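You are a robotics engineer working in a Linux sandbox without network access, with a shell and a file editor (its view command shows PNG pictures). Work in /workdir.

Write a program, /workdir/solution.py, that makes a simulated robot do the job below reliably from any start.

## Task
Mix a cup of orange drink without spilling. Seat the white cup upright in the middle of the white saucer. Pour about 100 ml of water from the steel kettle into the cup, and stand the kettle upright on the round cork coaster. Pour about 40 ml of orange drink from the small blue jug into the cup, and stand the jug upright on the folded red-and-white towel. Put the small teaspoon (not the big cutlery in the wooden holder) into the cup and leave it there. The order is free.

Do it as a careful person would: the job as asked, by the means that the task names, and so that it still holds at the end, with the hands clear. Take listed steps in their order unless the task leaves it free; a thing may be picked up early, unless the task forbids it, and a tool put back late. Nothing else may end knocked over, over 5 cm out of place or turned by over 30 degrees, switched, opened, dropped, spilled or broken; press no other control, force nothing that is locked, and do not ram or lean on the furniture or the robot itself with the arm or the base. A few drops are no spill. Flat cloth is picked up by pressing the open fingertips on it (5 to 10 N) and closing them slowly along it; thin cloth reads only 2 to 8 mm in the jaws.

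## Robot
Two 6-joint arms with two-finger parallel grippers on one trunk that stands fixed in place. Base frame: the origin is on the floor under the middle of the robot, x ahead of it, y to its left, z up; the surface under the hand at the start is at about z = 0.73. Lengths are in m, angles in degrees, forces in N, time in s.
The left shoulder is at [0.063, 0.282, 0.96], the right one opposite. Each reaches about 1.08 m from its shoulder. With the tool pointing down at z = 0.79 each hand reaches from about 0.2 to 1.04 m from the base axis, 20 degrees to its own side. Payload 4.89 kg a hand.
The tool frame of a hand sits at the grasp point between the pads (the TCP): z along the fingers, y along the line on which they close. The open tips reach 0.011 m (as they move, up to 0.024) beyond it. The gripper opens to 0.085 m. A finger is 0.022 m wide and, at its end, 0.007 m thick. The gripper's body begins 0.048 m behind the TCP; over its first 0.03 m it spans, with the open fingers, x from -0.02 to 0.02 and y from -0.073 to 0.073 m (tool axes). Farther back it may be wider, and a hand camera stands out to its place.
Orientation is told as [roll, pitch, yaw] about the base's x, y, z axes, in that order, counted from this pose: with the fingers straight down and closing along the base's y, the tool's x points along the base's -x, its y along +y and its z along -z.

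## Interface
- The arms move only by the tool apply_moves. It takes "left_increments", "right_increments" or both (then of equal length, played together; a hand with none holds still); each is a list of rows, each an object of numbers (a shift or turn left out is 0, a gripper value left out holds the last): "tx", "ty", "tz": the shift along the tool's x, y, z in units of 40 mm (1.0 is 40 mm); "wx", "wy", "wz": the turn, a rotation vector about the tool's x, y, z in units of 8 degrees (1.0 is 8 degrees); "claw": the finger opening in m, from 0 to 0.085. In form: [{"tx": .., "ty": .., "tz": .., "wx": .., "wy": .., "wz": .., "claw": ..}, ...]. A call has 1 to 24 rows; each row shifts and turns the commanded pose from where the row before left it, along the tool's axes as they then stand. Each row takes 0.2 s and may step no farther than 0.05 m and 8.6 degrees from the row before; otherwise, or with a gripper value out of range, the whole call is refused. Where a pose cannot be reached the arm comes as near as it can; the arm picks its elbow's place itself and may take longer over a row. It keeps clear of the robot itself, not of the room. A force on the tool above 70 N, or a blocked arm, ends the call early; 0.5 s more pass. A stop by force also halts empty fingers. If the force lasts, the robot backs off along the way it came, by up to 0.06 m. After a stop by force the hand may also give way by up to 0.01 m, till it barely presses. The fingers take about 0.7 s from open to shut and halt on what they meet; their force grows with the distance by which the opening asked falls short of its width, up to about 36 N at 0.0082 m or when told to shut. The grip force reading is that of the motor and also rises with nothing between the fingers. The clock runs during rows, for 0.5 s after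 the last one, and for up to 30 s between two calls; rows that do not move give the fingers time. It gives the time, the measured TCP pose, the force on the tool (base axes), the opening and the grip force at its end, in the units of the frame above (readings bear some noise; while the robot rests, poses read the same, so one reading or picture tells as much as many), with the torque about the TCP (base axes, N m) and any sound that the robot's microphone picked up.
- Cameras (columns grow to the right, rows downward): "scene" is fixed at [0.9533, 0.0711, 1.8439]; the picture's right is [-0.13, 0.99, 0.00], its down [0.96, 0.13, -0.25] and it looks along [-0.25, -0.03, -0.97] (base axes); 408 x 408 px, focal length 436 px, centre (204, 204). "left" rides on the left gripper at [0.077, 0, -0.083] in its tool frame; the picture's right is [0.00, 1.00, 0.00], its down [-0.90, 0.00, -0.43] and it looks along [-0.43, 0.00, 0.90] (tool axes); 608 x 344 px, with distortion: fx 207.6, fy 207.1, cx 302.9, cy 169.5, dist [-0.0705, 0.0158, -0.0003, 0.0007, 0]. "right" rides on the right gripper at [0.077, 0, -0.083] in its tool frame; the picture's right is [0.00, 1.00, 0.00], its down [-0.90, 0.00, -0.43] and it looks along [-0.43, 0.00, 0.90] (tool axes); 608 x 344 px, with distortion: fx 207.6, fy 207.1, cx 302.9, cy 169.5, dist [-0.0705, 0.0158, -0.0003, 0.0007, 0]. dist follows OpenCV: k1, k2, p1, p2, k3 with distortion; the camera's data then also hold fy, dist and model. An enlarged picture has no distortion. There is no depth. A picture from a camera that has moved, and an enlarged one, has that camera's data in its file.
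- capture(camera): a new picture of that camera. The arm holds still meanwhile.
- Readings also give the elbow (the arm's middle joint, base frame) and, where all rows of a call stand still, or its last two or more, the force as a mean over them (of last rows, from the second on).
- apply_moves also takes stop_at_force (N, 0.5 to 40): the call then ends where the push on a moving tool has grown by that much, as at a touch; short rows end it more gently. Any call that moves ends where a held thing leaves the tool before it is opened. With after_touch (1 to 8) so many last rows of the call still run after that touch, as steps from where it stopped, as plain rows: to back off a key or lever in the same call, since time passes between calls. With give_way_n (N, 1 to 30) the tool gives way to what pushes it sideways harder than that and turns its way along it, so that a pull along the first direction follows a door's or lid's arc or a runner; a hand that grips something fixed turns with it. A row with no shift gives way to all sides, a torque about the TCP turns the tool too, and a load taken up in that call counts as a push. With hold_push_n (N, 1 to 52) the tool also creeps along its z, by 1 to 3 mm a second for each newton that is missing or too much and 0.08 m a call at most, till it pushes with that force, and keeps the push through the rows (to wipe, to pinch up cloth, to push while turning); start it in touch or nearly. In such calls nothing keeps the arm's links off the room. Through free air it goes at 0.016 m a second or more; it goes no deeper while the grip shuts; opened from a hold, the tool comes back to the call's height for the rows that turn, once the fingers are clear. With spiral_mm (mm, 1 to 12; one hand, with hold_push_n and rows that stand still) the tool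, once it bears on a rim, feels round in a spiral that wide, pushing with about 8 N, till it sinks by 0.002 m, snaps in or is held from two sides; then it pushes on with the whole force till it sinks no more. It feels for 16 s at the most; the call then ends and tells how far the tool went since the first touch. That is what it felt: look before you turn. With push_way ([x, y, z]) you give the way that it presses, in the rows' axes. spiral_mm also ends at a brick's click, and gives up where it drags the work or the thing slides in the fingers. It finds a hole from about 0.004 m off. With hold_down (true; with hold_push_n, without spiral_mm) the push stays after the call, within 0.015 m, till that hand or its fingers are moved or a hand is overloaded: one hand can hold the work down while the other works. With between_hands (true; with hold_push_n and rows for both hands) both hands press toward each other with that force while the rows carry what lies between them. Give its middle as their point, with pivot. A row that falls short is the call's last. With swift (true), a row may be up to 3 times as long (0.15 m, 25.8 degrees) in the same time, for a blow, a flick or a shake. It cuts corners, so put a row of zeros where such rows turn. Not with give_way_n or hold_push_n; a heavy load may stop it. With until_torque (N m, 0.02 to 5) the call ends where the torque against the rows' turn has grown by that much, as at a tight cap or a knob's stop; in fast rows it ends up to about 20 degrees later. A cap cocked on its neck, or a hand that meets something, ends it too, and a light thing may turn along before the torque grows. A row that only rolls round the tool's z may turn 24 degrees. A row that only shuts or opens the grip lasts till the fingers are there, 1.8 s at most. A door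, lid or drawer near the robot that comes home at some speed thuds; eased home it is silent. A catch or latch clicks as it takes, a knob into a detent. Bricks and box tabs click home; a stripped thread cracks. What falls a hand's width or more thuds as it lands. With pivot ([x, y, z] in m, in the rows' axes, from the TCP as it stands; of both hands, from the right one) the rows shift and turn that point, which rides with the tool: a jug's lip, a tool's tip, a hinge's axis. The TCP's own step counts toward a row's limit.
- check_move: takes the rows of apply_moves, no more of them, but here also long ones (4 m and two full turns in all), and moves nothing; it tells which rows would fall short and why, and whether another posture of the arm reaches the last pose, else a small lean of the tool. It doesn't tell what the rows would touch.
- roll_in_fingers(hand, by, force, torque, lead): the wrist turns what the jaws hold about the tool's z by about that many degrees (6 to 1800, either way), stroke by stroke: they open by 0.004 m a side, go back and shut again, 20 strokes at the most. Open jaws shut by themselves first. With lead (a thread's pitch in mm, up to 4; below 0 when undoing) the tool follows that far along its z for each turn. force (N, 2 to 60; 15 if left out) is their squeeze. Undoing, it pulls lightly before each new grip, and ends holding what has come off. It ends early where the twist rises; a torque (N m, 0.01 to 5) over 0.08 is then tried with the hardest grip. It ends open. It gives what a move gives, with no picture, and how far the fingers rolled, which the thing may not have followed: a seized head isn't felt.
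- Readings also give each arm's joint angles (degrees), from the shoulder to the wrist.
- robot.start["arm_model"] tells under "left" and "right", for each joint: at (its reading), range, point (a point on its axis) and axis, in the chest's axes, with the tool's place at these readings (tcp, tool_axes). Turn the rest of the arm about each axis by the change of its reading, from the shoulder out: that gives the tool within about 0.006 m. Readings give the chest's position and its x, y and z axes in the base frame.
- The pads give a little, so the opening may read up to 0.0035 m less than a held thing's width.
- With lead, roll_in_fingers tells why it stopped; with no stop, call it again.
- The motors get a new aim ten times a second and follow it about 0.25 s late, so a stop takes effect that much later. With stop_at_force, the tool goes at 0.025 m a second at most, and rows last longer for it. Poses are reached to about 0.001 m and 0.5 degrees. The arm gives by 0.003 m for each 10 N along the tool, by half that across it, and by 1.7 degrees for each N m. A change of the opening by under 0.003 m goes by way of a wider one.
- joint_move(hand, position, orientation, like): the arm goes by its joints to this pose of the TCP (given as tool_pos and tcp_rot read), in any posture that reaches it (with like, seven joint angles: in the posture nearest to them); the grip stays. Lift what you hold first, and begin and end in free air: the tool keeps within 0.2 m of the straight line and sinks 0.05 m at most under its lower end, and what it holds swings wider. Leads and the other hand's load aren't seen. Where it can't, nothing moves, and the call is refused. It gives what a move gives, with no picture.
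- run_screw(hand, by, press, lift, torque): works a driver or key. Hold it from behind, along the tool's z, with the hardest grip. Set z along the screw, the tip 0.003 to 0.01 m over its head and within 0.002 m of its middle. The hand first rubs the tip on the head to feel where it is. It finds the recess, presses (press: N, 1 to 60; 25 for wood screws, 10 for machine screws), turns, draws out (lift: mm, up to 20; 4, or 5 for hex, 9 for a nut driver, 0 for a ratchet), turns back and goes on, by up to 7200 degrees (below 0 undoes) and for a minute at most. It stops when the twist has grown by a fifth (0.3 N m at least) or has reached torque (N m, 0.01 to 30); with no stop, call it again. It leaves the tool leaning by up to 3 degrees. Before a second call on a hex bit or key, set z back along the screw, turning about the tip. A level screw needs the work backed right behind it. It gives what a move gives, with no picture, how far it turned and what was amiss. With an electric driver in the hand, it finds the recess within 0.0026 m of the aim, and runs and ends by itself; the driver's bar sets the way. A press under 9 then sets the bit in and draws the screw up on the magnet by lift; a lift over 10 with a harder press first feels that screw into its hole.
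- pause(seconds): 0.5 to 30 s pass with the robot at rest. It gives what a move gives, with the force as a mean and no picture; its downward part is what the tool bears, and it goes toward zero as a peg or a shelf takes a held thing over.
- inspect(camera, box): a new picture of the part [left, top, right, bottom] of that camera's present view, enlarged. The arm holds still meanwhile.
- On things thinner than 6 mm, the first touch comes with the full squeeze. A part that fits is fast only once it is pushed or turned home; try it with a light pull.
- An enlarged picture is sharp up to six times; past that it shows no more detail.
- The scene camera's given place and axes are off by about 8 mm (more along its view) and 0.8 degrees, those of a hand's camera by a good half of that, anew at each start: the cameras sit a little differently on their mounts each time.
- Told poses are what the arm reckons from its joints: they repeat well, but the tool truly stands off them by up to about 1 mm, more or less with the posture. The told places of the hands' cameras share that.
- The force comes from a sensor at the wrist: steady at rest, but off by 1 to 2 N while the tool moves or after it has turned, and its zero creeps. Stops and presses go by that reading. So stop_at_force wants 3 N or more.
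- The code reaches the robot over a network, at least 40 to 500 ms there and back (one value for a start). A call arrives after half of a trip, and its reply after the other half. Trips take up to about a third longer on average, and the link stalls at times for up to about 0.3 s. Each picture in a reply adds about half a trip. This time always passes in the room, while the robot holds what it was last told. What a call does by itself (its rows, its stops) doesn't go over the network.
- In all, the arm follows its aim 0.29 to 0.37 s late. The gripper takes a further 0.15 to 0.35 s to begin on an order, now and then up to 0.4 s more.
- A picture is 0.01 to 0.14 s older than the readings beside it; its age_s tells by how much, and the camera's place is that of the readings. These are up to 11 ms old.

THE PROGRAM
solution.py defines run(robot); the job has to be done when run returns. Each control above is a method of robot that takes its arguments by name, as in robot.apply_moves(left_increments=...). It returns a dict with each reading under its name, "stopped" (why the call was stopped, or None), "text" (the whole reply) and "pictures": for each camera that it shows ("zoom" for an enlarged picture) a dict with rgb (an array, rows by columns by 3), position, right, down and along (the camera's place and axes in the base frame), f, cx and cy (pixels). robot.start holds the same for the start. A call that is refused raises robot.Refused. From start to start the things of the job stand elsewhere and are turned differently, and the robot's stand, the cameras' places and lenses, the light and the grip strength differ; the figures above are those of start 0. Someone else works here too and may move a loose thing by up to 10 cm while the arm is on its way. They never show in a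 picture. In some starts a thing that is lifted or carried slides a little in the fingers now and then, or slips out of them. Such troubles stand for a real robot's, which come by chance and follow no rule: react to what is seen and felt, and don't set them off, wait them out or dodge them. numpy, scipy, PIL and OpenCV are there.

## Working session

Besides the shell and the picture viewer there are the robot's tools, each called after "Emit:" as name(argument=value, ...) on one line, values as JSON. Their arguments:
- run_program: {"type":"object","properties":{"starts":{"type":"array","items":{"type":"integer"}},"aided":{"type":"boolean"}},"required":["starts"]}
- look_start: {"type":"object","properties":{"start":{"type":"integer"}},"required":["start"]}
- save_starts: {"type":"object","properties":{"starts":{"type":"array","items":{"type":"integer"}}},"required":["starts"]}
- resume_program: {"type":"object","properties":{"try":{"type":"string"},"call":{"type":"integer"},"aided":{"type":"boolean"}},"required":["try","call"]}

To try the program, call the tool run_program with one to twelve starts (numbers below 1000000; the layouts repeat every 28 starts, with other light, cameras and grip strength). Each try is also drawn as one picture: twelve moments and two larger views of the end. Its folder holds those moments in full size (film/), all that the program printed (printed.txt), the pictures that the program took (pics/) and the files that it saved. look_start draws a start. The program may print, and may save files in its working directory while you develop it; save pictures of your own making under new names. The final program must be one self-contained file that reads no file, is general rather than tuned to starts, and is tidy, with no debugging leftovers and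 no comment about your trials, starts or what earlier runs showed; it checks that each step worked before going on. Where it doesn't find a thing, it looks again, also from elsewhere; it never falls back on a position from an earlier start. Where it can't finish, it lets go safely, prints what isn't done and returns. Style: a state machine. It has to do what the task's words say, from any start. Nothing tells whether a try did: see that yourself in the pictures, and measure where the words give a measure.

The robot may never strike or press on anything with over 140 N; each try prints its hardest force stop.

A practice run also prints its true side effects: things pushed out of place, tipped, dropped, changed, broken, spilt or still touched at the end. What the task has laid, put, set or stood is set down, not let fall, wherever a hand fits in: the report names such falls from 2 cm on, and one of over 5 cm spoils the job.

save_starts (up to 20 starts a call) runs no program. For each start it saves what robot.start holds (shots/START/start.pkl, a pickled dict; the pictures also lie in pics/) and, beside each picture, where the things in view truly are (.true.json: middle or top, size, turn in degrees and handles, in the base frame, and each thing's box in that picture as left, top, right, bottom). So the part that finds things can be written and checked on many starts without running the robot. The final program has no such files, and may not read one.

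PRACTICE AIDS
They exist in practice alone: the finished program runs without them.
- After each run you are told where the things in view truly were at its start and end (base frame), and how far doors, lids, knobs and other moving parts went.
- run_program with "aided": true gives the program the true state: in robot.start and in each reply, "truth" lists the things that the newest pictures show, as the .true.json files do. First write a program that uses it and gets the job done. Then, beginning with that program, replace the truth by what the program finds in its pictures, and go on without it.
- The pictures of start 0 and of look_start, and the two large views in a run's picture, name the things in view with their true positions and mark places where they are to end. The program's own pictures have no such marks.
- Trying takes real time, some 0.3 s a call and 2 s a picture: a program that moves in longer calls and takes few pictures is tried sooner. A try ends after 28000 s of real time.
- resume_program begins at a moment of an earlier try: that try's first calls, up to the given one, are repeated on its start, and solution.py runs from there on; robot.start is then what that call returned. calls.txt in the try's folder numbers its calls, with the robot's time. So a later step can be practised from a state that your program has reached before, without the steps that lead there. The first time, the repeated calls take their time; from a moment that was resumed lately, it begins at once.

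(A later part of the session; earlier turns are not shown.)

```bash
cd /workdir && cat src/40_arm.py src/50_room.py src/60_eyes.py
```

```text
# ---------------------------------------------------------------- arms

CAMERA_MOUNT = pointing((0.077, 0, -0.083), (-0.4322, 0, 0.9018), Y)
FAST, CAREFUL, SLOW = (0.040, 7.5), (0.025, 5.0), (0.008, 2.0)    # metres and degrees a row
NO_LOAD = np.zeros((0, 4))


class Arm:
    """One arm: its kinematics, its bulk as a set of balls, and its moves."""

    FOREARM_END, FINGERS, LOAD = 17, 31, 39      # where these are in the list of balls

    def __init__(self, link, side):
        self.link, self.side = link, side
        self.inward = 1.0 if side == "right" else -1.0
        model = link.robot.start["arm_model"][side]
        points, axes = np.array(model["point"]), np.array(model["axis"])
        self.base = points[0] + link.reading["chest position"]
        self.upper = np.linalg.norm(np.cross(points[3] - points[1], axes[1]))
        self.fore = np.linalg.norm(np.cross(points[4] - points[3], axes[1]))
        self.offset = abs((points[5] - points[0]) @ axes[1])
        self.wrist = abs((points[6] - points[5]) @ axes[5])
        self.length = np.linalg.norm(np.cross(model["tcp"] - points[5], axes[5]))
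        self.limits = np.delete(model["range"], 2, axis=0) + [3.0, -3.0]
        self.limits[2, 0] = 14.0
        self.holds = None
        self.in_hand = np.eye(4)
        self.home = pose_of((0.42, -0.52 * self.inward, 1.16), TOOL_DOWN)
        self.flipped_home = pointing((0.66, -0.50 * self.inward, 1.20), X, Z)

    def read(self, name):
        return np.array(self.link.reading[f"{self.side}_{name}"])

    @property
    def pose(self):
        axes = Rotation.from_euler("xyz", self.read("tcp_rot"), degrees=True).as_matrix()
        return pose_of(self.read("tool_pos"), axes @ TOOL_DOWN)

    @property
    def angles(self):
        return np.delete(self.read("joint angles"), 2)

    @property
    def flipped(self):
        return self.angles[4] < 0

    @property
    def opening(self):
        return float(self.read("grip_width"))

    @property
    def load(self):
        return carried_balls(self.in_hand, self.holds.bulk) if self.holds else NO_LOAD

    def frames(self, angles):
        """For rows of joint angles: the inward axis, elbow, wrist, wrist axis and tool pose."""
        swing, lift, elbow, pitch, fold, roll = np.radians(angles).T[..., None]
        ahead = heading(np.degrees(self.inward * swing[:, 0]))
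        inward = self.inward * np.cross(Z, ahead)
        middle = self.base + self.upper * (np.sin(lift) * ahead + np.cos(lift) * Z)
        wrist = middle + self.fore * (np.sin(lift + elbow) * ahead + np.cos(lift + elbow) * Z)
        droop = lift + elbow - pitch
        axis = np.cos(droop) * ahead - np.sin(droop) * Z
        z = np.cos(fold) * inward - np.sin(fold) * (np.cos(droop) * Z + np.sin(droop) * ahead)
        x = -np.cos(roll) * axis - self.inward * np.sin(roll) * np.cross(z, axis)
        tool = np.tile(np.eye(4), (len(angles), 1, 1))
        tool[:, :3, :3] = np.stack([x, np.cross(z, x), z], axis=-1)
        tool[:, :3, 3] = wrist + self.offset * inward + self.wrist * axis + self.length * z
        return inward, middle, wrist, axis, tool

    def solve(self, poses, flipped=False):
        """Joint angles along a path of poses, or None if the arm cannot follow it."""
        x, z = poses[:, :3, 0], poses[:, :3, 2]
        reach = poses[:, :3, 3] - self.length * z - self.base
        with np.errstate(invalid="ignore", divide="ignore"):
            swing = (np.arctan2(reach[:, 1], reach[:, 0])
                     - self.inward * np.arcsin(self.offset / np.hypot(*reach[:, :2].T)))
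            ahead = heading(np.degrees(swing))
            left = np.cross(Z, ahead)
            fold = np.arccos(self.inward * (z * left).sum(1)) * (-1 if flipped else 1)
            axis = np.cross(z, left) / np.sin(fold)[:, None]
            droop = np.arctan2(-axis[:, 2], (axis * ahead).sum(1))
            wrist = reach - self.wrist * axis
            out, up = (wrist * ahead).sum(1), wrist[:, 2]
            elbow = np.arccos((out ** 2 + up ** 2 - self.upper ** 2 - self.fore ** 2)
                              / (2 * self.upper * self.fore))
        lift = np.arctan2(out, up) - np.arctan2(self.fore * np.sin(elbow),
                                                self.upper + self.fore * np.cos(elbow))
        roll = np.arctan2(-(np.cross(axis, x) * z).sum(1), -(axis * x).sum(1))
        angles = np.degrees(np.column_stack([self.inward * swing, lift, elbow,
                                             lift + elbow - droop, fold, self.inward * roll]))
        centre = self.limits[3].mean()
        angles[:, 3] = wrap(angles[:, 3] - centre) + centre
        within = (angles > self.limits[:, 0]) & (angles < self.limits[:, 1])
        if not within.all() or np.abs(np.sin(fold)).min() < 0.25:
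            return None
        return angles if np.abs(np.diff(angles, axis=0)).max(initial=0) < 90 else None

    def bulk(self, angles, opening, load):
        """For rows of joint angles: balls (x, y, z, radius) that cover arm, hand and load."""
        inward, middle, wrist, axis, tool = self.frames(angles)
        knee = wrist + self.offset * inward
        z = tool[:, :3, 2]
        links = [(self.base + 0.138 * inward, middle + 0.138 * inward, 0.062, 6),
                 (middle + 0.15 * inward, middle, 0.066, 3),
                 (middle, wrist, 0.048, 8),
                 (wrist - 0.02 * inward, knee, 0.048, 4),
                 (knee - 0.02 * axis, knee + self.wrist * axis, 0.048, 3),
                 (tool[:, :3, 3] - (self.length + 0.02) * z, tool[:, :3, 3] - 0.15 * z, 0.048, 4)]
        arm = np.concatenate([
            np.concatenate([np.linspace(a, b, count, axis=1),
                            np.full((len(angles), count, 1), radius)], axis=2)
            for a, b, radius, count in links], axis=1)
        jaw = opening / 2
        finger = np.array([(0, jaw + 0.005, 0.003, 0.012), (0, jaw + 0.008, -0.018, 0.014),
                           (0, jaw / 2 + 0.033, -0.042, 0.018), (0, 0.05, -0.068, 0.022)])
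        palm = [(0, 0, -0.115, 0.042), (0, 0, -0.095, 0.036), (0.082, 0, -0.094, 0.030)]
        local = np.concatenate([palm, finger, finger * [1, -1, 1, 1], load])
        hand = np.tile(local, (len(angles), 1, 1))
        hand[..., :3] = np.einsum("nij,mj->nmi", tool[:, :3, :3], local[:, :3]) + tool[:, None, :3, 3]
        return np.concatenate([arm, hand], axis=1)

    def bulk_now(self):
        return self.bulk(self.angles[None], self.opening, self.load)[0]

    def send(self, rows, **options):
        """Run rows; the answer is why they stopped, or None."""
        stopped = self.link.call("apply_moves", **{f"{self.side}_increments": rows}, **options)["stopped"]
        if self.holds:
            self.holds.pose = self.pose @ self.in_hand
            if self.opening < self.holds.widths[0] or "left" in (stopped or "").split(":")[-1]:
                raise Slipped(f"the {self.holds.name} left the {self.side} hand")
        return stopped

    def hold(self, thing):
        """Take a thing, where it now is, as fast in the hand."""
        self.holds, thing.held = thing, True
        self.in_hand = np.linalg.inv(self.pose) @ thing.pose

    def forget(self):
        if self.holds:
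            self.holds.held, self.holds = False, None

    def rows_through(self, poses):
        rows, before = [], self.pose
        for pose in poses:
            step = np.linalg.inv(before) @ pose
            spin = Rotation.from_matrix(step[:3, :3]).as_rotvec(degrees=True)
            rows.append(dict(zip(("tx", "ty", "tz", "wx", "wy", "wz"),
                                 [*(step[:3, 3] / 0.04).tolist(), *(spin / 8).tolist()])))
            before = pose
        return rows

    def follow(self, path, pace=FAST, touch=None):
        """Follow a path with soft starts and stops. With touch (N), True if it ended at one."""
        path = np.concatenate([self.pose[None], path[1:]])
        distance, angle = apart(path[:-1], path[1:])
        marks = np.concatenate([[0], np.cumsum(np.maximum(distance / pace[0], angle / pace[1]) + 1e-9)])
        calls = math.ceil(marks[-1] / 21)
        share = marks[-1] / calls
        speeds = np.ones(1)
        while speeds.sum() < share or len(speeds) < min(4, 3 * share):
            count = len(speeds) + 1
            speeds = np.minimum(1, np.minimum(np.arange(1, count + 1), np.arange(count, 0, -1)) / 3)
        for call in range(calls):
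            at = np.interp(share * (call + np.cumsum(speeds) / speeds.sum()), marks, np.arange(len(path)))
            legs = np.minimum(at.astype(int), len(path) - 2)
            poses = [between(path[leg], path[leg + 1], part - leg)[0] for leg, part in zip(legs, at)]
            stopped = self.send(self.rows_through(poses), **({"stop_at_force": touch} if touch else {}))
            if stopped and touch and "as much as was asked" in stopped:
                return True
            distance, angle = apart(self.pose, poses[-1])
            if stopped or distance > 0.009 or angle > 4.0:
                raise Trouble(f"the {self.side} arm did not get through: {stopped or 'it fell short'}")
        return False

    def move(self, pose, pace=FAST, touch=None):
        return self.follow(line(self.pose, pose), pace, touch)

    def grip(self, opening):
        self.send([{"claw": float(np.clip(opening, 0, OPEN))}])

    def switch_wrist(self):
        """Go from one home pose to the other, which turns the wrist over."""
        pose = self.home if self.flipped else self.flipped_home
        like = np.insert(self.solve(pose[None], not self.flipped)[0], 2, 0.0)
        angles = Rotation.from_matrix(pose[:3, :3] @ TOOL_DOWN).as_euler("xyz", degrees=True)
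        self.link.call("joint_move", hand=self.side, position=pose[:3, 3].tolist(),
                       orientation=angles.tolist(), like=like.tolist())
        if np.abs(self.angles - np.delete(like, 2)).max() > 10:
            raise Trouble(f"the {self.side} wrist did not turn over")


class Link:
    """The robot, with its newest readings."""

    def __init__(self, robot):
        self.robot = robot
        self.reading = dict(robot.start)

    def call(self, control, **arguments):
        try:
            reply = getattr(self.robot, control)(**arguments)
        except self.robot.Refused as refusal:
            raise Trouble(f"{control} was refused: {refusal}") from refusal
        self.reading.update(reply)
        return reply


# ---------------------------------------------------------------- free ways

class Room:
    """What is known of the table, and which ways over it are free."""

    def __init__(self, arms, things):
        self.arms, self.things = arms, things
        self.floor = TABLE + 0.22       # above everything, until the things are found
        self.wall = 1.0

    def partner(self, arm):
        return self.arms[1 - self.arms.index(arm)]

    def gaps(self, spheres, spare=()):
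        """From each ball to the nearest of the wall and the standing things that are not spared."""
        gap = self.wall - spheres[..., 0]
        for thing in self.things:
            if thing.pose is not None and not thing.held and thing not in spare:
                for x, radius, top in thing.columns:
                    offset = spheres[..., :3] - carried(thing.pose, X * x)
                    out, up = np.hypot(offset[..., 0], offset[..., 1]) - radius, offset[..., 2] - top
                    gap = np.minimum(gap, np.where((out > 0) & (up > 0), np.hypot(out, up), np.maximum(out, up)))
        return gap - spheres[..., 3]

    def slack(self, arm, angles, opening, load=NO_LOAD, spare=(), other=None):
        """The room to spare at each row of joint angles. Fingers and load may touch what is spared."""
        spheres = arm.bulk(angles, opening, load)
        other = self.partner(arm).bulk_now() if other is None else other
        limbs = spheres[:, :Arm.LOAD]
        folded = [ball_gaps(row[Arm.FINGERS - 3:], row[:Arm.FOREARM_END]).min() for row in spheres]
        return np.min([self.gaps(spheres[:, :Arm.FINGERS]).min(1) - 0.008,
                       self.gaps(spheres[:, Arm.FINGERS:], spare).min(1) - 0.008,
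                       (limbs[..., 2] - limbs[..., 3]).min(1) - self.floor - 0.005,
                       ball_gaps(spheres, other).min(1) - 0.04,
                       np.array(folded) - 0.01], axis=0)

    def admits(self, arm, path, grasp, spare=()):
        """Whether an open hand can follow a path in the posture of a grasp."""
        angles = arm.solve(path, grasp.flipped)
        return angles is not None and self.slack(arm, angles, grasp.opening, spare=spare).min() >= 0

    def bears(self, arm, thing, grasp, poses, spare=(), other=None):
        """Whether an arm can take a thing through these poses, no more cramped than at the first."""
        angles = arm.solve(poses @ grasp.pose, grasp.flipped)
        if angles is None:
            return False
        load = carried_balls(np.linalg.inv(grasp.pose), thing.bulk)
        slack = self.slack(arm, angles, thing.widths[1], load, (thing, *spare), other)
        return slack.min() >= min(0.0, slack[0]) - 0.001 and slack[-1] >= -0.001

    def carry_way(self, arm, thing, grasp, start, goal, spare=()):
        """Poses that bring a thing from start to goal level and as low as may be, or None."""
        short = wrap(yaw_of(goal) - yaw_of(start))
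        aside = unit(np.cross(goal[:3, 3] - start[:3, 3] + 1e-9, Z))
        for height, swerve, spin in itertools.product(
                (0.035, 0.07, 0.125, 0.17), (0, 0.09, -0.09), (short, short - math.copysign(360, short))):
            ends = [np.append(pose[:2, 3], max(pose[2, 3], TABLE + height)) for pose in (start, goal)]
            count = 2 + int(max(flat_distance(start, goal) / 0.015, abs(spin) / 4))
            level = [standing(ends[0] + share * (ends[1] - ends[0]) + swerve * math.sin(math.pi * share) * aside,
                              yaw_of(start) + share * spin) for share in np.linspace(0, 1, count)]
            poses = np.concatenate([line(start, level[0]), level, line(level[-1], goal)])
            if self.bears(arm, thing, grasp, poses, spare):
                return poses
        return None

    def travel(self, arm, goal, flipped=False):
        """Bring an empty hand to a pose by a free way, arching over what lies between."""
        if arm.flipped != flipped:
            self.go_home(self.partner(arm))
            self.go_home(arm)
            arm.switch_wrist()
        end = arm.solve(goal[None], flipped)
        if end is None:
            raise Trouble(f"the {arm.side} arm cannot reach that far")
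        home = arm.solve((arm.flipped_home if flipped else arm.home)[None], flipped)[0]
        shares = np.linspace(0, 1, 40)[:, None]
        arch = np.sin(np.pi * shares) ** 0.7 * [0, -1, 0, -1, 0, 0]
        for stops, height in itertools.product(((), (home,)), (0, 7, 14, 24)):
            corners = [arm.angles, *stops, end[0]]
            angles = np.concatenate([a + shares * (b - a) + height * arch for a, b in zip(corners, corners[1:])])
            slack = self.slack(arm, angles, arm.opening)
            within = (angles >= arm.limits[:, 0] - 2) & (angles <= arm.limits[:, 1] + 2)
            if within.all() and slack.min() >= min(0.015, slack[0], slack[-1]) - 0.002:
                return arm.follow(arm.frames(angles)[4])
        raise Trouble(f"no free way for the {arm.side} arm")

    def go_home(self, arm):
        home = arm.flipped_home if arm.flipped else arm.home
        if apart(arm.pose, home)[0] > 0.01:
            self.travel(arm, home, arm.flipped)

    def in_sight(self, eye, points, blinds, spare):
        """For each point: whether neither these balls nor a thing stands between it and an eye."""
        rays = np.pad(np.linspace(points, eye, 30)[1:], ((0, 0), (0, 0), (0, 1)))
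        return np.minimum(self.gaps(rays, spare), ball_gaps(rays, blinds)).min(0) > 0

# ---------------------------------------------------------------- looking

SURVEY = [("left", (0.55, 0.2, TABLE), 8), ("left", (0.92, 0.2, TABLE + 0.1), 32),
          ("right", (0.55, -0.17, TABLE), 8), ("right", (0.92, -0.15, TABLE + 0.1), 32)]
WIDER_SURVEY = [("left", (0.5, 0.42, TABLE), 5), ("left", (0.8, 0.42, TABLE), 20), ("left", (0.72, 0.05, TABLE), 5),
                ("right", (0.48, -0.05, TABLE), 0), ("right", (0.75, -0.35, TABLE), 15)]
TABLE_CORNERS = np.array([(0.33, -0.48), (1.12, 0.58)])


def viewpoint(target, distance, steep, azimuth, roll=0, above=18):
    """The tool pose whose camera sees a target above the fingers; steep is off the vertical."""
    sight = heading(azimuth) * math.sin(math.radians(steep)) - Z * math.cos(math.radians(steep))
    camera = pointing(target - distance * sight, sight, heading(azimuth + 90)) @ turn(Z, roll) @ turn(X, -above)
    return camera @ np.linalg.inv(CAMERA_MOUNT)


class Eyes:
    """Finds things with the cameras on the hands."""

    def __init__(self, link, room):
        self.link, self.room = link, room
        self.arms = {arm.side: arm for arm in room.arms}
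        self.wood = {}
        self.mount_errors = {side: np.eye(4) for side in self.arms}

    def snap(self, arm, target, half):
        """An enlarged view of what lies within half of a target."""
        lens = self.link.robot.start["pictures"][arm.side]
        local = carried(np.linalg.inv(arm.pose @ CAMERA_MOUNT), target)
        corners = carried(pointing(local, local, X), rings([(half, 0)], 8))
        rays = np.clip(corners[:, :2] / np.maximum(corners[:, 2:], 0.01), -1.8, 1.8)
        bend = np.polyval([lens["dist"][1], lens["dist"][0], 1], (rays ** 2).sum(1, keepdims=True))
        pixels = np.clip(lens["f"] * rays * bend + (lens["cx"], lens["cy"]), 0, lens["rgb"].shape[1::-1])
        box = [*pixels.min(0).astype(int).tolist(), *pixels.max(0).astype(int).tolist()]
        picture = self.link.call("inspect", camera=arm.side, box=box)["pictures"]["zoom"]
        if arm.side not in self.wood:
            self.wood[arm.side] = wood_colour(picture)
        view = View(picture, self.mount_errors[arm.side], self.wood[arm.side])
        view.hide(arm.bulk_now()[Arm.FINGERS:Arm.LOAD])
        view.hide(self.room.partner(arm).bulk_now()[:Arm.LOAD])
        return view

    def look(self, arm, target, half, distance, steep, swing=0, roll=0, above=18):
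        """Go and look at a target, as nearly as the arm's reach and the room allow."""
        azimuth = bearing(target - arm.base) + swing
        for more, back, share in itertools.product((0, 8, 16, 24, 32, 40), (0, 0.06), (1, -1, 0.5, -0.5)):
            pose = viewpoint(target, distance + back, steep + more, azimuth, roll * share, above)
            angles = arm.solve(pose[None])
            if angles is not None and self.room.slack(arm, angles, arm.opening)[0] > 0.015:
                self.room.travel(arm, pose)
                return self.snap(arm, target, half)
        raise Trouble(f"the {arm.side} arm finds no place to look from")

    def match(self, thing, view, low, high, floor=TABLE):
        """The thing's best pose in a view between two corners, and how sure it is (0: not at all)."""
        hidden = view.hidden.copy()
        if isinstance(thing, Spoon):
            for other in self.room.things:
                for x, radius, top in other.columns if other.pose is not None and other is not thing else ():
                    view.hide_hull(carried(other.pose, rings([(radius, 0), (radius, top)], 16) + X * x))
        score, pose = search(thing, view, np.maximum(low, TABLE_CORNERS[0]), np.minimum(high, TABLE_CORNERS[1]), floor)
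        pose, _, share = fit(thing, [view], pose)
        view.hidden = hidden
        return pose, score * share if score > 0.4 and share > 0.42 else 0.0

    def survey(self, things):
        """Look over the whole table for these things, and farther round for any that is missed."""
        views, found = [], {}
        for stations in (SURVEY, WIDER_SURVEY):
            for side, target, steep in stations:
                self.room.go_home(self.room.partner(self.arms[side]))
                views.append(self.look(self.arms[side], np.array(target), 0.25, 0.55, steep, above=14))
            self.room.wall = min(filter(None, map(far_edge, views)), default=self.room.wall)
            for thing in things:
                pose, sure = max((self.match(thing, view, *TABLE_CORNERS) for view in views), key=lambda m: m[1])
                found[thing] = sure > 0
                if sure:
                    thing.pose = pose
            if all(found.values()):
                break
        return [thing for thing in things if not found[thing]]

    def calibrate(self, arm, saucer):
        """Learn how a camera sits on its mount from several views of the saucer."""
        self.room.go_home(self.room.partner(arm))
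        self.mount_errors[arm.side] = np.eye(4)
        centre = saucer.pose[:3, 3] + saucer.level * Z
        views = [self.look(arm, centre, 0.1, *how) for how in (
            (0.30, 10, 0, 0, 26), (0.50, 20, 0, 80, 18), (0.32, 35, 35 * arm.inward, 0, 4), (0.36, 20, 0, -50, 8))]
        pose, error, share = fit(saucer, views, saucer.pose, ON_TABLE, ON_MOUNT, spans=(0.016, 0.008, 0.004, 0.002))
        if share < 0.8:
            raise Trouble(f"the {arm.side} camera's views of the saucer disagree")
        saucer.pose, self.mount_errors[arm.side] = pose, error

    def spot(self, thing, view, span):
        """Update a thing's pose from a view, if it is within span of where it was."""
        place = thing.pose[:3, 3]
        pose, sure = self.match(thing, view, place[:2] - span, place[:2] + span, place[2])
        if sure:
            thing.pose = pose
        return sure > 0

    def locate(self, thing, arm):
        """Look closely at a thing; if it has gone, from elsewhere and then all over the table."""
        self.room.go_home(self.room.partner(arm))
        for steep, swing in ((0, 0), (0, 0), (25, 40), (25, -40)):
            before = thing.pose
            centre = before[:3, 3] + Z * thing.level * 0.7
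            view = self.look(arm, centre, 0.12 + 0.4 * thing.level, 0.33 + 0.4 * thing.level, steep, swing)
            if self.spot(thing, view, 0.13) and flat_distance(before, thing.pose) < 0.04:
                return
        self.survey([thing])
        raise Trouble(f"the {thing.name} is not where it was")

    def glance(self, thing, arm):
        """From where the arm is: update a thing's pose, and tell whether it is still there."""
        points = carried(thing.pose, np.concatenate(thing.parts))
        low, high = points.min(0), points.max(0)
        view = self.snap(arm, (low + high) / 2, 0.6 * (high - low).max() + 0.015)
        pose, _, share = fit(thing, [view], thing.pose, (0.004, 0.004, 0, 0, 0, 3))
        if share > 0.42:
            thing.pose = pose
        return share > 0.42

    def track(self, arm, view):
        """Update how a thing sits in an arm's hand from the other hand's view of it."""
        thing, pivot = arm.holds, np.linalg.inv(arm.in_hand)[:3, 3]
        pose, _, share = fit(thing, [view], thing.pose, IN_HAND, pivot=pivot, spans=(0.016, 0.008, 0.004))
        if share > 0.42:
            thing.pose = pose
            arm.hold(thing)
        return share > 0.42

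    def post(self, arm, target, busy, merit):
        """The best pose from which to watch a target, clear of the balls busy; or None."""
        options = []
        for azimuth, steep, distance in itertools.product(range(0, 360, 15), (30, 38, 46), (0.36, 0.44, 0.52)):
            pose = viewpoint(target, distance, steep, azimuth)
            angles = arm.solve(pose[None])
            if angles is not None and self.room.slack(arm, angles, arm.opening, other=busy)[0] > 0.01:
                worth = merit((pose @ CAMERA_MOUNT)[:3, 3])
                if worth > 0:
                    options.append((worth - 0.5 * distance, pose))
        return max(options, key=lambda option: option[0])[1] if options else None
```

```bash
cd /workdir && cat my/v.py && cat my/x_base.py && cat my/e12.py && cat my/show.py my/mont.py && ls runs/012_start1 runs/015_start20 shots/0 shots/0/pics && cat shots/0/pics/*scene.true.json | head -80
```

```text
import sys,pickle,glob,time
for f in ('10_head','20_things','30_sight'): exec(open(f'/workdir/src/{f}.py').read())
cup,saucer,coaster,towel,jug,kettle,spoon=Cup(),Saucer(),Coaster(),Towel(),Jug(),Kettle(),Spoon()
TN={'cup':('cup',0.015),'saucer':('saucer',0),'coaster':('coaster',0),'towel':('folded tea towel',0),'jug':('milk jug',0.0198),'kettle':('electric kettle',0.0365),'teaspoon':('teaspoon',0)}
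def true_pose(tr,th):
    n,o=TN[th.name]; t=tr[n]; c=np.array(t.get('centre',t.get('top')))-o*heading(t['yaw']); c[2]=TABLE
    return standing(c,t['yaw'])
def draw(view,th,pose,im=None,col=(0,255,0),k=2):
    if im is None: im=cv2.resize(np.clip(view.colour*140,0,255).astype(np.uint8),None,fx=k,fy=k,interpolation=cv2.INTER_CUBIC)
    pts,_=outline(view,th.parts,pose)
    for p in view.project(carried(pose,pts)): cv2.circle(im,tuple(((p+0.5)*k-0.5).round().astype(int).tolist()),1,col,-1)
    return im
def crop(view,im,point,half,k=2,size=400):
    p=(view.project(point)+0.5)*k; h=half*view.scale(point)*k; s=size/(2*h)
    return cv2.warpAffine(im,np.array([[s,0,size/2-s*p[0]],[0,s,size/2-s*p[1]]]),(size,size))
def sheet(ims,cols,out='/workdir/my/m.png'):
    ims=list(ims)
    while len(ims)%cols: ims.append(ims[0]*0)
    cv2.imwrite(out,np.vstack([np.hstack(ims[i:i+cols]) for i in range(0,len(ims),cols)])[...,::-1])
def calib(d,side,keys=None):
    wood=wood_colour([v['pic'] for n,v in d['views'].items() if n.startswith('survey_'+side)])
    vs=[View(v['pic'],np.eye(4),wood) for n,v in d['views'].items() if n.startswith('cal_'+side)]
    P=true_pose(d['truth'],saucer)
    p,m,s=fit(saucer,vs,P,(0.02,0.02,0,0,0,0),(.004,.004,.004,.4,.4,.4),(0.015,0.008,0.004,0.002))
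    return wood,m,p,s,len(vs)
np.set_printoptions(precision=2,suppress=True,linewidth=150)
def rectify(view,pose,e1,e2,r1,r2,res=0.00025,grid=0.01,origin=(0,0,0),gain=140,gamma=1.0):
    a=np.arange(r1[0],r1[1],res); b=np.arange(r2[1],r2[0],-res); A,B=np.meshgrid(a,b)
    P=carried(pose,(np.array(origin)+A[...,None]*e1+B[...,None]*e2).reshape(-1,3)).reshape(*A.shape,3)
    im=np.clip(np.nan_to_num(view.sample(view.colour,view.project(P)))**gamma*gain,0,255).astype(np.uint8); ov=im.copy()
    for g in np.arange(math.ceil(r1[0]/grid),r1[1]/grid):
        x=int(round((g*grid-r1[0])/res)); cv2.line(ov,(x,0),(x,len(b)),(0,255,0),1); cv2.putText(im,str(int(g*grid*1000)),(x+2,12),0,0.35,(255,255,0),1)
    for g in np.arange(math.ceil(r2[0]/grid),r2[1]/grid):
        y=int(round((r2[1]-g*grid)/res)); cv2.line(ov,(0,y),(len(a),y),(0,255,0),1); cv2.putText(im,str(int(g*grid*1000)),(2,y-2),0,0.35,(255,255,0),1)
    return cv2.addWeighted(im,0.75,ov,0.25,0)
def hcat(ims):
    H=max(i.shape[0] for i in ims); return np.hstack([np.pad(i,((0,H-i.shape[0]),(0,0),(0,0))) for i in ims])
def vcat(ims):
    W=max(i.shape[1] for i in ims); return np.vstack([np.pad(i,((0,0),(0,W-i.shape[1]),(0,0))) for i in ims])
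def save(im,out='/workdir/my/m.png'): cv2.imwrite(out,im[...,::-1])
def load(f):
    d=pickle.load(open(f,'rb')); C={s:calib(d,s) for s in ('left','right')}
    return d,{n:View(v['pic'],C[v['side']][1],C[v['side']][0]) for n,v in d['views'].items()}
import math, pickle, time, warnings, builtins
warnings.simplefilter("ignore")
_log=open("log.txt","w",buffering=1)
def print(*a): builtins.print(*a,file=_log)
import numpy as np, cv2
from scipy.spatial.transform import Rotation as Rot
DOWN = np.diag([-1.0, 1.0, -1.0])
def rot(axis, deg):
    a = np.asarray(axis, float); return Rot.from_rotvec(a/np.linalg.norm(a)*math.radians(deg)).as_matrix()
def rpy(r,p,y): return Rot.from_euler('xyz',[r,p,y],degrees=True).as_matrix()@DOWN
def to_rpy(R): return Rot.from_matrix(R@DOWN.T).as_euler('xyz',degrees=True)
class B:
    def __init__(s, robot):
        s.r=robot; s.last=robot.start; s.n=0
    def pose(s,h): return np.array(s.last[h+'_tool_pos']), rpy(*s.last[h+'_tcp_rot'])
    def rows(s,h,path,claw=None):
        p,R=s.pose(h); out=[]
        for q,Q in path:
            t=R.T@(q-p)/0.04; w=Rot.from_matrix(R.T@Q).as_rotvec(degrees=True)/8
            d=dict(tx=t[0],ty=t[1],tz=t[2],wx=w[0],wy=w[1],wz=w[2]); d={k:float(v) for k,v in d.items()}
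            if claw is not None: d['claw']=claw
            out.append(d); p,R=q,Q
        return out
    def play(s,h,rows,**kw):
        for i in range(0,len(rows),24):
            s.last=s.r.apply_moves(**{h+'_increments':rows[i:i+24]},**kw)
            if s.last['stopped']: print('STOP',s.last['stopped']); break
        return s.last
    def go(s,h,p,R=None,step=0.04,ang=7,claw=None,**kw):
        p0,R0=s.pose(h); p=np.array(p,float); R=R0 if R is None else R
        w=Rot.from_matrix(R@R0.T).as_rotvec()
        n=max(1,math.ceil(np.linalg.norm(p-p0)/step),math.ceil(math.degrees(np.linalg.norm(w))/ang))
        path=[(p0+(p-p0)*k/n,Rot.from_rotvec(w*k/n).as_matrix()@R0) for k in range(1,n+1)]
        s.play(h,s.rows(h,path,claw),**kw)
        q,Q=s.pose(h); e=np.linalg.norm(q-p); a=math.degrees(Rot.from_matrix(Q@R.T).magnitude())
        if e>0.003 or a>1: print('off',h,round(e,4),round(a,1),s.last[h+'_joint angles'])
        return s.last
    def grip(s,h,w):
        s.last=s.r.apply_moves(**{h+'_increments':[{'claw':w}]}); return s.last
    def show(s,h,tag=''):
        l=s.last; print(tag,'t',l['time_s'],l[h+'_tool_pos'],l[h+'_tcp_rot'],'F',l[h+'_ft_force'],'M',l[h+'_moment'],'w',l[h+'_grip_width'],l[h+'_finger_force'],'q',l[h+'_joint angles'])
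    def snap(s,cam,name,box=None):
        r=s.r.capture(camera=cam) if box is None else s.r.inspect(camera=cam,box=[int(b) for b in box])
        pic=r['pictures'][cam if box is None else 'zoom']
        pickle.dump(dict(pic=pic,last={k:v for k,v in s.last.items() if k not in('pictures','text')},truth=r.get('truth')),open(name+'.pkl','wb'))
        return pic
    def look(s,h,eye,target,yaw=None,**kw):
        """Put the hand camera at eye, looking at target; the fingers lie on the side of `yaw`."""
        eye=np.array(eye,float); a=np.array(target,float)-eye; a/=np.linalg.norm(a)
        up=rot([0,0,1],yaw)@np.array([1.,0,0]) if yaw is not None else np.array([0,0,1.])
        d=up-a*(up@a); d/=np.linalg.norm(d); r=np.cross(d,a)
        C=np.column_stack([r,d,a]); CT=np.array([[0,1,0],[-0.9018,0,-0.4322],[-0.4322,0,0.9018]]).T
        R=C@CT.T; U,_,V=np.linalg.svd(R); R=U@V
        return s.go(h,eye-R@np.array([0.077,0,-0.083]),R,**kw)
def e(deg): return np.array([math.cos(math.radians(deg)),math.sin(math.radians(deg)),0])
Z=np.array([0,0,1.])
def frame(z,x):
    z=np.array(z,float); z/=np.linalg.norm(z); x=np.array(x,float); x=x-z*(x@z); x/=np.linalg.norm(x)
    return np.column_stack([x,np.cross(z,x),z])
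def T(r,name):
    tr=r['truth']; tr=tr['things'] if isinstance(tr,dict) else tr
    c=[t for t in tr if t['name']==name]
    return c[-1] if c else None
def brief(r,name):
    t=T(r,name); return None if t is None else {k:v for k,v in t.items() if k not in('box','size','name','handles')}
LIM=np.array([[-170,170],[-95,112],[2,164],[-66,273],[-170,170],[-175,175]],float)
def fk(h,q):
    s=1 if h=='right' else -1
    q1,q2,q4,q5,q6,q7=np.radians(q); ph=s*q1
    f=np.array([math.cos(ph),math.sin(ph),0]); l=np.array([-f[1],f[0],0]); S=np.array([0.06,-0.42*s,0.96])
    E=S+0.425*(math.sin(q2)*f+math.cos(q2)*Z)+0.007*s*l
    W1=E+0.392*(math.sin(q2+q4)*f+math.cos(q2+q4)*Z); b=q2+q4-q5
    w=math.cos(b)*f-math.sin(b)*Z; n=-(math.cos(b)*Z+math.sin(b)*f)
    z=math.sin(q6)*n+math.cos(q6)*s*l; W=W1+0.127*s*l+0.1*w
    x=rot(z,math.degrees(s*q7))@(-w)
    return W+0.242*z,frame(z,x)
def ik(h,p,R,flip):
    s=1 if h=='right' else -1; S=np.array([0.06,-0.42*s,0.96]); z=R[:,2]
    d=np.array(p)-0.242*z-S; ph=math.atan2(d[1],d[0])-s*math.asin(0.134/math.hypot(d[0],d[1]))
    f=np.array([math.cos(ph),math.sin(ph),0]); l=np.array([-f[1],f[0],0])
    q6=math.acos(np.clip(s*z@l,-1,1))*(-1 if flip else 1); n=(z-math.cos(q6)*s*l)/math.sin(q6); w=np.cross(n,l)
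    b=math.atan2(-w[2],w@f); a=d-0.1*w; X,Y=a@f,a[2]
    c=(X*X+Y*Y-0.425**2-0.392**2)/(2*0.425*0.392)
    if abs(c)>1: return None
    q4=math.acos(c); q2=math.atan2(X,Y)-math.atan2(0.392*math.sin(q4),0.425+0.392*c)
    q7=s*math.atan2(np.cross(-w,R[:,0])@z,-w@R[:,0])
    q=np.degrees([s*ph,q2,q4,q2+q4-b,q6,q7]); q[3]=(q[3]+76.5)%360-76.5
    return q
def q6(r,h): q=r[h+'_joint angles']; return np.array(q[:2]+q[3:])
def q7(q): q=[float(v) for v in q]; return q[:2]+[0.0]+q[2:]
def jmove(b,h,q):
    p,R=fk(h,q); b.last=b.r.joint_move(hand=h,position=p.tolist(),orientation=to_rpy(R).tolist(),like=q7(q)); return b.last
def jpath(b,h,q,deg=6):
    q0=q6(b.last,h); n=math.ceil(np.abs(q-q0).max()/deg*1.6)
    b.play(h,b.rows(h,[fk(h,q0+(q-q0)*k/n) for k in range(1,n+1)]))
def H(p,R):
    M=np.eye(4); M[:3,:3]=R; M[:3,3]=p; return M
def goH(b,h,M,**kw): return b.go(h,M[:3,3],M[:3,:3],**kw)
def pathH(b,h,Ms,**kw): return b.play(h,b.rows(h,[(M[:3,3],M[:3,:3]) for M in Ms]),**kw)
def vessel_pose(lip_local,lip,yaw,tilt):
    R=rot(Z,yaw)@rot([0,1,0],-tilt); return H(np.array(lip)-R@np.array(lip_local),R)
def cup_to_saucer(b,robot,h='left',side=90):
    c=T(robot.start,'cup'); s=T(robot.start,'saucer'); sp=np.array(s.get('top',s.get('centre'))); sp[2]=0.735
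    ax=np.array(c['centre'])-0.015*e(c['yaw']); ax[2]=0.73
    u=e(side); R=frame(-Z-0.14*u,np.cross(Z,u)*(1 if np.cross(Z,u)[0]<0 else -1))
    p=ax+u*0.043+Z*0.054
    b.go(h,p+Z*0.08,R,claw=0.035); b.go(h,p,R,step=0.015); b.grip(h,0); b.show(h,'cupgrip')
    b.go(h,p+Z*0.06,R,step=0.01); b.show(h,'cuplift'); print(brief(b.last,'cup'))
    q=p+sp-ax; b.go(h,q+Z*0.06,R); b.go(h,q-Z*0.005,R,step=0.005,stop_at_force=4); b.show(h,'cupdown'); b.grip(h,0.03)
    b.go(h,q+Z*0.1,R); print(brief(b.last,'cup'))
    return sp
def proj(pic,P):
    d=np.asarray(P)-pic['position']; z=d@pic['along']; x=d@pic['right']/z; y=d@pic['down']/z
    if 'dist' in pic:
        k1,k2,p1,p2,k3=pic['dist']; r2=x*x+y*y; g=1+k1*r2+k2*r2*r2+k3*r2**3
        x,y=x*g+2*p1*x*y+p2*(r2+2*x*x), y*g+p1*(r2+2*y*y)+2*p2*x*y
    return np.stack([pic['cx']+pic['f']*x,pic['cy']+pic.get('fy',pic['f'])*y],-1)
def kettle_true(r,name='electric kettle'):
    k=T(r,name); l=T(r,'kettle lid'); y=np.array(l['axis']); y/=np.linalg.norm(y)
    x=np.array(k['handles'][0])-k['centre']; x-=y*(x@y); x/=np.linalg.norm(x); x=rot(y,7.3)@x
    R=np.column_stack([x,y,np.cross(x,y)]); return H(np.array(k['centre'])-R@[0.0365,0,0.1015],R)
def zoom(b,cam,name,P,half):
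    h=cam; p,R=b.pose(h); m=b.r.start['pictures'][cam] if cam in b.r.start['pictures'] else dict(f=207.6,fy=207.1,cx=302.9,cy=169.5,dist=[-0.0705,0.0158,-0.0003,0.0007,0])
    pic=dict(m,position=p+R@[0.077,0,-0.083],right=R@[0,1,0],down=R@[-0.9018,0,-0.4322],along=R@[-0.4322,0,0.9018])
    pts=np.array(P)+half*np.array([pic['right'],-pic['right'],pic['down'],-pic['down']])
    uv=proj(pic,pts); lo=np.maximum(uv.min(0),0); hi=np.minimum(uv.max(0),[608,344])
    return b.snap(cam,name,[lo[0],lo[1],hi[0],hi[1]])
import pickle
def T(r,name):
    c=[t for t in r['truth'] if t['name']==name]; return c[-1] if c else None
def run(robot):
    link=Link(robot); L=Arm(link,'left'); R=Arm(link,'right'); out={}; tr={}
    lens=robot.start['pictures']['left']
    def snap(arm,name,box):
        r=link.call('inspect',camera=arm.side,box=[int(v) for v in box]); out[name]=dict(pic=r['pictures']['zoom'],tool=arm.pose,side=arm.side)
        for t in r['truth']: tr[t['name']]=t
    def jgo(arm,P):
        q=arm.solve(P[None])[0]; arm.follow(arm.frames(np.linspace(arm.angles,q,30))[4])
    def look(arm,name,target,half,dist,steep,roll=0,above=18,az=None):
        for s in (steep,steep+10,steep+20,steep+30,steep+40):
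            a=bearing(target-arm.base) if az is None else az
            sight=heading(a)*math.sin(math.radians(s))-Z*math.cos(math.radians(s))
            cam=pointing(target-sight*dist,sight,heading(a+90))@turn(Z,roll)@turn(X,-above)
            P=cam@np.linalg.inv(CAMERA_MOUNT)
            if arm.solve(P[None]) is not None and P[2,3]>0.96: break
        else: return
        jgo(arm,P)
        v=lens['cy']-207*math.tan(math.radians(above)); h=207*half/dist/math.cos(math.radians(above))**2
        snap(arm,name,[303-h,max(0,v-h),303+h,v+h])
    for t in robot.start['truth']: tr[t['name']]=t
    for x,z in ((0.5,1.2),(0.78,1.17)):
        for arm,y in ((L,0.22),(R,-0.16)) if L.pose[1,3]<0.22 or 1 else ():
            jgo(arm,pose_of((x,y,z),TOOL_DOWN))
        for arm in (L,R): snap(arm,f'survey_{arm.side}_{x}',[125,0,483,203])
    c=lambda n,k=0: np.array(tr[n].get('centre',tr[n].get('top')))
    def close(arm,name,target,half,dist,steep,az,above=20):
        sight=heading(az)*math.sin(math.radians(steep))-Z*math.cos(math.radians(steep))
        for roll in (0,180,90,-90):
            cam=pointing(target-sight*dist,sight,heading(az+90))@turn(Z,roll)@turn(X,-above)
            P=cam@np.linalg.inv(CAMERA_MOUNT); q=arm.solve(P[None])
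            if q is None: continue
            b=np.concatenate(arm.bulk(q,0.085,NO_LOAD),1)[0]
            if (b[:,2]-b[:,3]).min()>0.85 and (b[:,0]+b[:,3]).max()<0.74: break
        else: print('no',name); return
        jgo(arm,raised(P,0.08)); arm.move(P)
        v=lens['cy']-207*math.tan(math.radians(above)); h=207*half/dist/math.cos(math.radians(above))**2
        snap(arm,name,[303-h,max(0,v-h),303+h,v+h]); arm.move(raised(P,0.1))
    for arm,other in ((L,R),(R,L)):
        jgo(other,other.home)
        for i,(d,s,roll,ab) in enumerate(((0.36,10,0,25),(0.33,20,70,5),(0.5,20,-70,20),(0.36,35,0,5))):
            look(arm,f'cal_{arm.side}_{i}',c('saucer'),0.09,d,s,roll,ab)
        for n,half,dist in (('cup',0.06,0.26),('milk jug',0.075,0.28),('teaspoon',0.08,0.26),('electric kettle',0.15,0.4),('folded tea towel',0.12,0.3)):
            if (arm is L)!=(n in('cup','teaspoon')) and n!='milk jug': continue
            for steep,az in ((0,0),(55,0),(55,-60*-arm.inward),(55,90*arm.inward)):
                close(arm,f'close_{arm.side}_{n}_{steep}_{az}',c(n),half,dist,steep,az)
    pickle.dump(dict(views=out,truth=tr),open('data.pkl','wb'))
import sys,pickle,cv2,numpy as np
d=pickle.load(open(sys.argv[1]+'/data.pkl','rb'))
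names=[n for n in d['views'] if len(sys.argv)<3 or any(a in n for a in sys.argv[2:])]
ims=[]
for n in names:
    im=d['views'][n]['pic']['rgb'].copy(); t=np.zeros((346,608,3),np.uint8); t[:im.shape[0],:im.shape[1]]=im
    cv2.putText(t,n,(5,15),0,0.5,(255,0,0),1); ims.append(t)
while len(ims)%3: ims.append(ims[0]*0)
cv2.imwrite('my/m.png',np.vstack([np.hstack(ims[i:i+3]) for i in range(0,len(ims),3)])[...,::-1])
import sys,pickle,cv2,numpy as np
def mont(files,out,cols=2,scale=1.0,gamma=1.0):
    ims=[]
    for f in files:
        im=pickle.load(open(f,'rb'))['pic']['rgb'][...,::-1] if f.endswith('pkl') else cv2.imread(f)
        if gamma!=1: im=(255*(im/255.)**gamma).astype(np.uint8)
        ims.append(cv2.resize(im,None,fx=scale,fy=scale,interpolation=cv2.INTER_AREA if scale<1 else cv2.INTER_CUBIC))
    H=max(i.shape[0] for i in ims); W=max(i.shape[1] for i in ims)
    rows=-(-len(ims)//cols); S=np.zeros((rows*H,cols*W,3),np.uint8)
    for k,i in enumerate(ims): S[k//cols*H:k//cols*H+i.shape[0],k%cols*W:k%cols*W+i.shape[1]]=i
    cv2.imwrite(out,S)
if __name__=='__main__':
    mont(sys.argv[5:],sys.argv[1],int(sys.argv[2]),float(sys.argv[3]),float(sys.argv[4]))
runs/012_start1:
calls.txt
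film
film.png
full.pkl
log.txt
p50.pkl
p53.pkl
p56.pkl
p59.pkl
p62.pkl
p65.pkl
pics
printed.txt
q50.pkl
q53.pkl
q56.pkl
q59.pkl
q62.pkl
q65.pkl
solution.py

runs/015_start20:
calls.txt
data.pkl
film
film.png
pics
printed.txt
solution.py

shots/0:
pics
start.pkl

shots/0/pics:
000_left.json
000_left.png
000_left.true.json
000_right.json
000_right.png
000_right.true.json
000_scene.json
000_scene.png
000_scene.true.json
{"time_s": 0.0, "things": [{"name": "cup", "centre": [0.624, 0.223, 0.762], "size": [0.122, 0.092, 0.064], "yaw": -161.0, "tilt": 0, "foot_top_z": [0.73, 0.794], "box": [259, 171, 295, 216]}, {"name": "saucer", "top": [0.855, 0.222, 0.735], "size": [0.075, 0.075], "yaw": -155.0}, {"name": "electric kettle", "centre": [0.956, -0.115, 0.831], "size": [0.247, 0.174, 0.203], "yaw": -12.0, "tilt": 0, "foot_top_z": [0.73, 0.933], "handles": [[1.062, -0.137, 0.845]], "box": [88, 253, 168, 362]}, {"name": "coaster", "centre": [0.726, -0.056, 0.733], "size": [0.1, 0.1, 0.006], "yaw": 135.0, "tilt": 0, "foot_top_z": [0.73, 0.736], "box": [145, 204, 183, 241]}, {"name": "milk jug", "centre": [0.557, -0.002, 0.78], "size": [0.115, 0.075, 0.1], "yaw": 82.0, "tilt": 0, "foot_top_z": [0.73, 0.83], "handles": [[0.564, 0.051, 0.794]], "box": [170, 138, 213, 173]}, {"name": "folded tea towel", "centre": [0.576, -0.248, 0.738], "size": [0.158, 0.164, 0.017], "yaw": 176.0, "tilt": 0, "foot_top_z": [0.729, 0.747], "box": [68, 130, 137, 192]}, {"name": "teaspoon", "centre": [0.541, 0.371, 0.737], "size": [0.14, 0.029, 0.014], "yaw": 123.0, "tilt": 0, "foot_top_z": [0.73, 0.744], "handles": [[0.552, 0.355, 0.737]], "box": [306, 162, 352, 187]}, {"name": "silver sachet", "centre": [0.787, 0.398, 0.733], "corners": [[0.845, 0.357, 0.732], [0.846, 0.437, 0.732], [0.729, 0.439, 0.733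], [0.728, 0.359, 0.732]], "top_z": 0.737, "box": [317, 242, 351, 291]}, {"name": "kettle lid", "centre": [0.921, -0.107, 0.924], "handles": [[0.922, -0.107, 0.935]], "moves": "turns", "axis": [0.21, 0.98, 0.0], "pivot": [0.973, -0.118, 0.925], "now": -0.0, "shut_open": [0.0, 82.0], "box": [94, 264, 144, 317]}]}
```

View /workdir/start0/pics/000_scene.png

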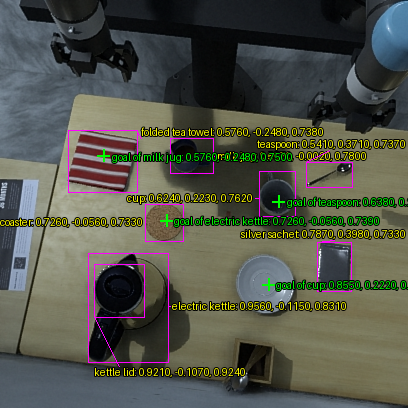

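```bash
cd /workdir && cat my/e11.py; echo ------; cat my/e10.py; echo -----; cat runs/012_start1/log.txt | cut -c1-260 | head -60; cat runs/012_start1/printed.txt | head -20
```

```text
import pickle
def T(r,name):
    c=[t for t in r['truth'] if t['name']==name]; return c[-1] if c else None
def run(robot):
    link=Link(robot); L=Arm(link,'left'); R=Arm(link,'right'); out={}; tr={}
    lens=robot.start['pictures']['left']
    def snap(arm,name,box):
        r=link.call('inspect',camera=arm.side,box=[int(v) for v in box]); out[name]=dict(pic=r['pictures']['zoom'],tool=arm.pose,side=arm.side)
        for t in r['truth']: tr[t['name']]=t
    def jgo(arm,P):
        q=arm.solve(P[None])[0]; arm.follow(arm.frames(np.linspace(arm.angles,q,30))[4])
    def look(arm,name,target,half,dist,steep,roll=0,above=18,az=None):
        for s in (steep,steep+10,steep+20,steep+30,steep+40):
            a=bearing(target-arm.base) if az is None else az
            sight=heading(a)*math.sin(math.radians(s))-Z*math.cos(math.radians(s))
            cam=pointing(target-sight*dist,sight,heading(a+90))@turn(Z,roll)@turn(X,-above)
            P=cam@np.linalg.inv(CAMERA_MOUNT)
            if arm.solve(P[None]) is not None and P[2,3]>0.96: break
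        else: return
        jgo(arm,P)
        v=lens['cy']-207*math.tan(math.radians(above)); h=207*half/dist/math.cos(math.radians(above))**2
        snap(arm,name,[303-h,max(0,v-h),303+h,v+h])
    for t in robot.start['truth']: tr[t['name']]=t
    for x,z in ((0.5,1.2),(0.78,1.17)):
        for arm,y in ((L,0.22),(R,-0.16)) if L.pose[1,3]<0.22 or 1 else ():
            jgo(arm,pose_of((x,y,z),TOOL_DOWN))
        for arm in (L,R): snap(arm,f'survey_{arm.side}_{x}',[125,0,483,203])
    c=lambda n,k=0: np.array(tr[n].get('centre',tr[n].get('top')))
    for arm,other in ((L,R),(R,L)):
        jgo(other,other.home)
        for i,(d,s,roll,ab) in enumerate(((0.36,10,0,25),(0.33,20,70,5),(0.5,20,-70,20),(0.36,35,0,5))):
            look(arm,f'cal_{arm.side}_{i}',c('saucer'),0.09,d,s,roll,ab)
        for n in (('cup','milk jug','teaspoon') if arm is L else ('coaster','folded tea towel','electric kettle')):
            look(arm,'look_'+n,c(n),0.22 if 'kettle' in n else 0.16,0.42 if 'kettle' in n else 0.36,20 if 'kettle' in n else 0)
    pickle.dump(dict(views=out,truth=tr),open('data.pkl','wb'))
------
def run(robot):
    b=B(robot); h='left'; sp=np.array([0.726,0.245,0.735])
    def st(tag):
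        l=b.last; t=T(l,'milk jug'); print(tag,l['time_s'],t and (t['tilt'],t['yaw'],t['centre']))
    G=H([0,0,0.061],rot([0,1,0],20)@frame(-Z,[1,0,0]))
    L=[-0.0395,0,0.1]; yaw=130
    def P(t,back=0.02):
        z=max(0.04+0.1*math.cos(math.radians(t)),0.064+0.025)
        return vessel_pose(L,sp+e(yaw)*back+Z*z,yaw,t)@G
    b.look('right',sp+e(-135)*0.28+Z*0.36,sp+Z*0.11,45); b.show('right')
    for t in (30,45,50,53,56,59,62,65):
        goH(b,h,P(t),step=0.005,ang=1.5); st(t)
        if t>45: zoom(b,'right','p%d'%t,sp+Z*0.07,0.075); b.last=robot.pause(seconds=2); zoom(b,'right','q%d'%t,sp+Z*0.07,0.075)
    goH(b,h,P(20,0.04),step=0.01,ang=3); st('back')
    goH(b,h,H([-0.15,0.15,0.05],np.eye(3))@P(0,0.06),step=0.01,ang=3); st('back')
    zoom(b,'right','full',sp+Z*0.05,0.06)
-----
 t 182.4 [0.6009, 0.1209, 1.0479] [-0.2, -22.5, 45.0] F [-0.2, -1.9, -2.0] M [0.36, -0.14, 0.07] w 0.0851 0.1 q [33.6, 26.4, 0.0, 79.4, 128.0, 85.9, -10.6]
30 187.0 (30, 130.0, [0.664, 0.318, 0.847])
45 189.9 (45, 130.0, [0.663, 0.319, 0.851])
50 191.3 (50, 130.0, [0.664, 0.318, 0.852])
53 195.3 (53, 130.0, [0.664, 0.318, 0.851])
56 199.1 (56, 130.0, [0.664, 0.317, 0.851])
59 202.9 (59, 130.0, [0.666, 0.316, 0.851])
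62 207.0 (62, 130.0, [0.666, 0.316, 0.852])
65 210.8 (65, 130.0, [0.667, 0.314, 0.856])
back 217.4 (20, 130.0, [0.654, 0.33, 0.841])
back 222.6 (0, 130.0, [0.499, 0.485, 0.874])
```

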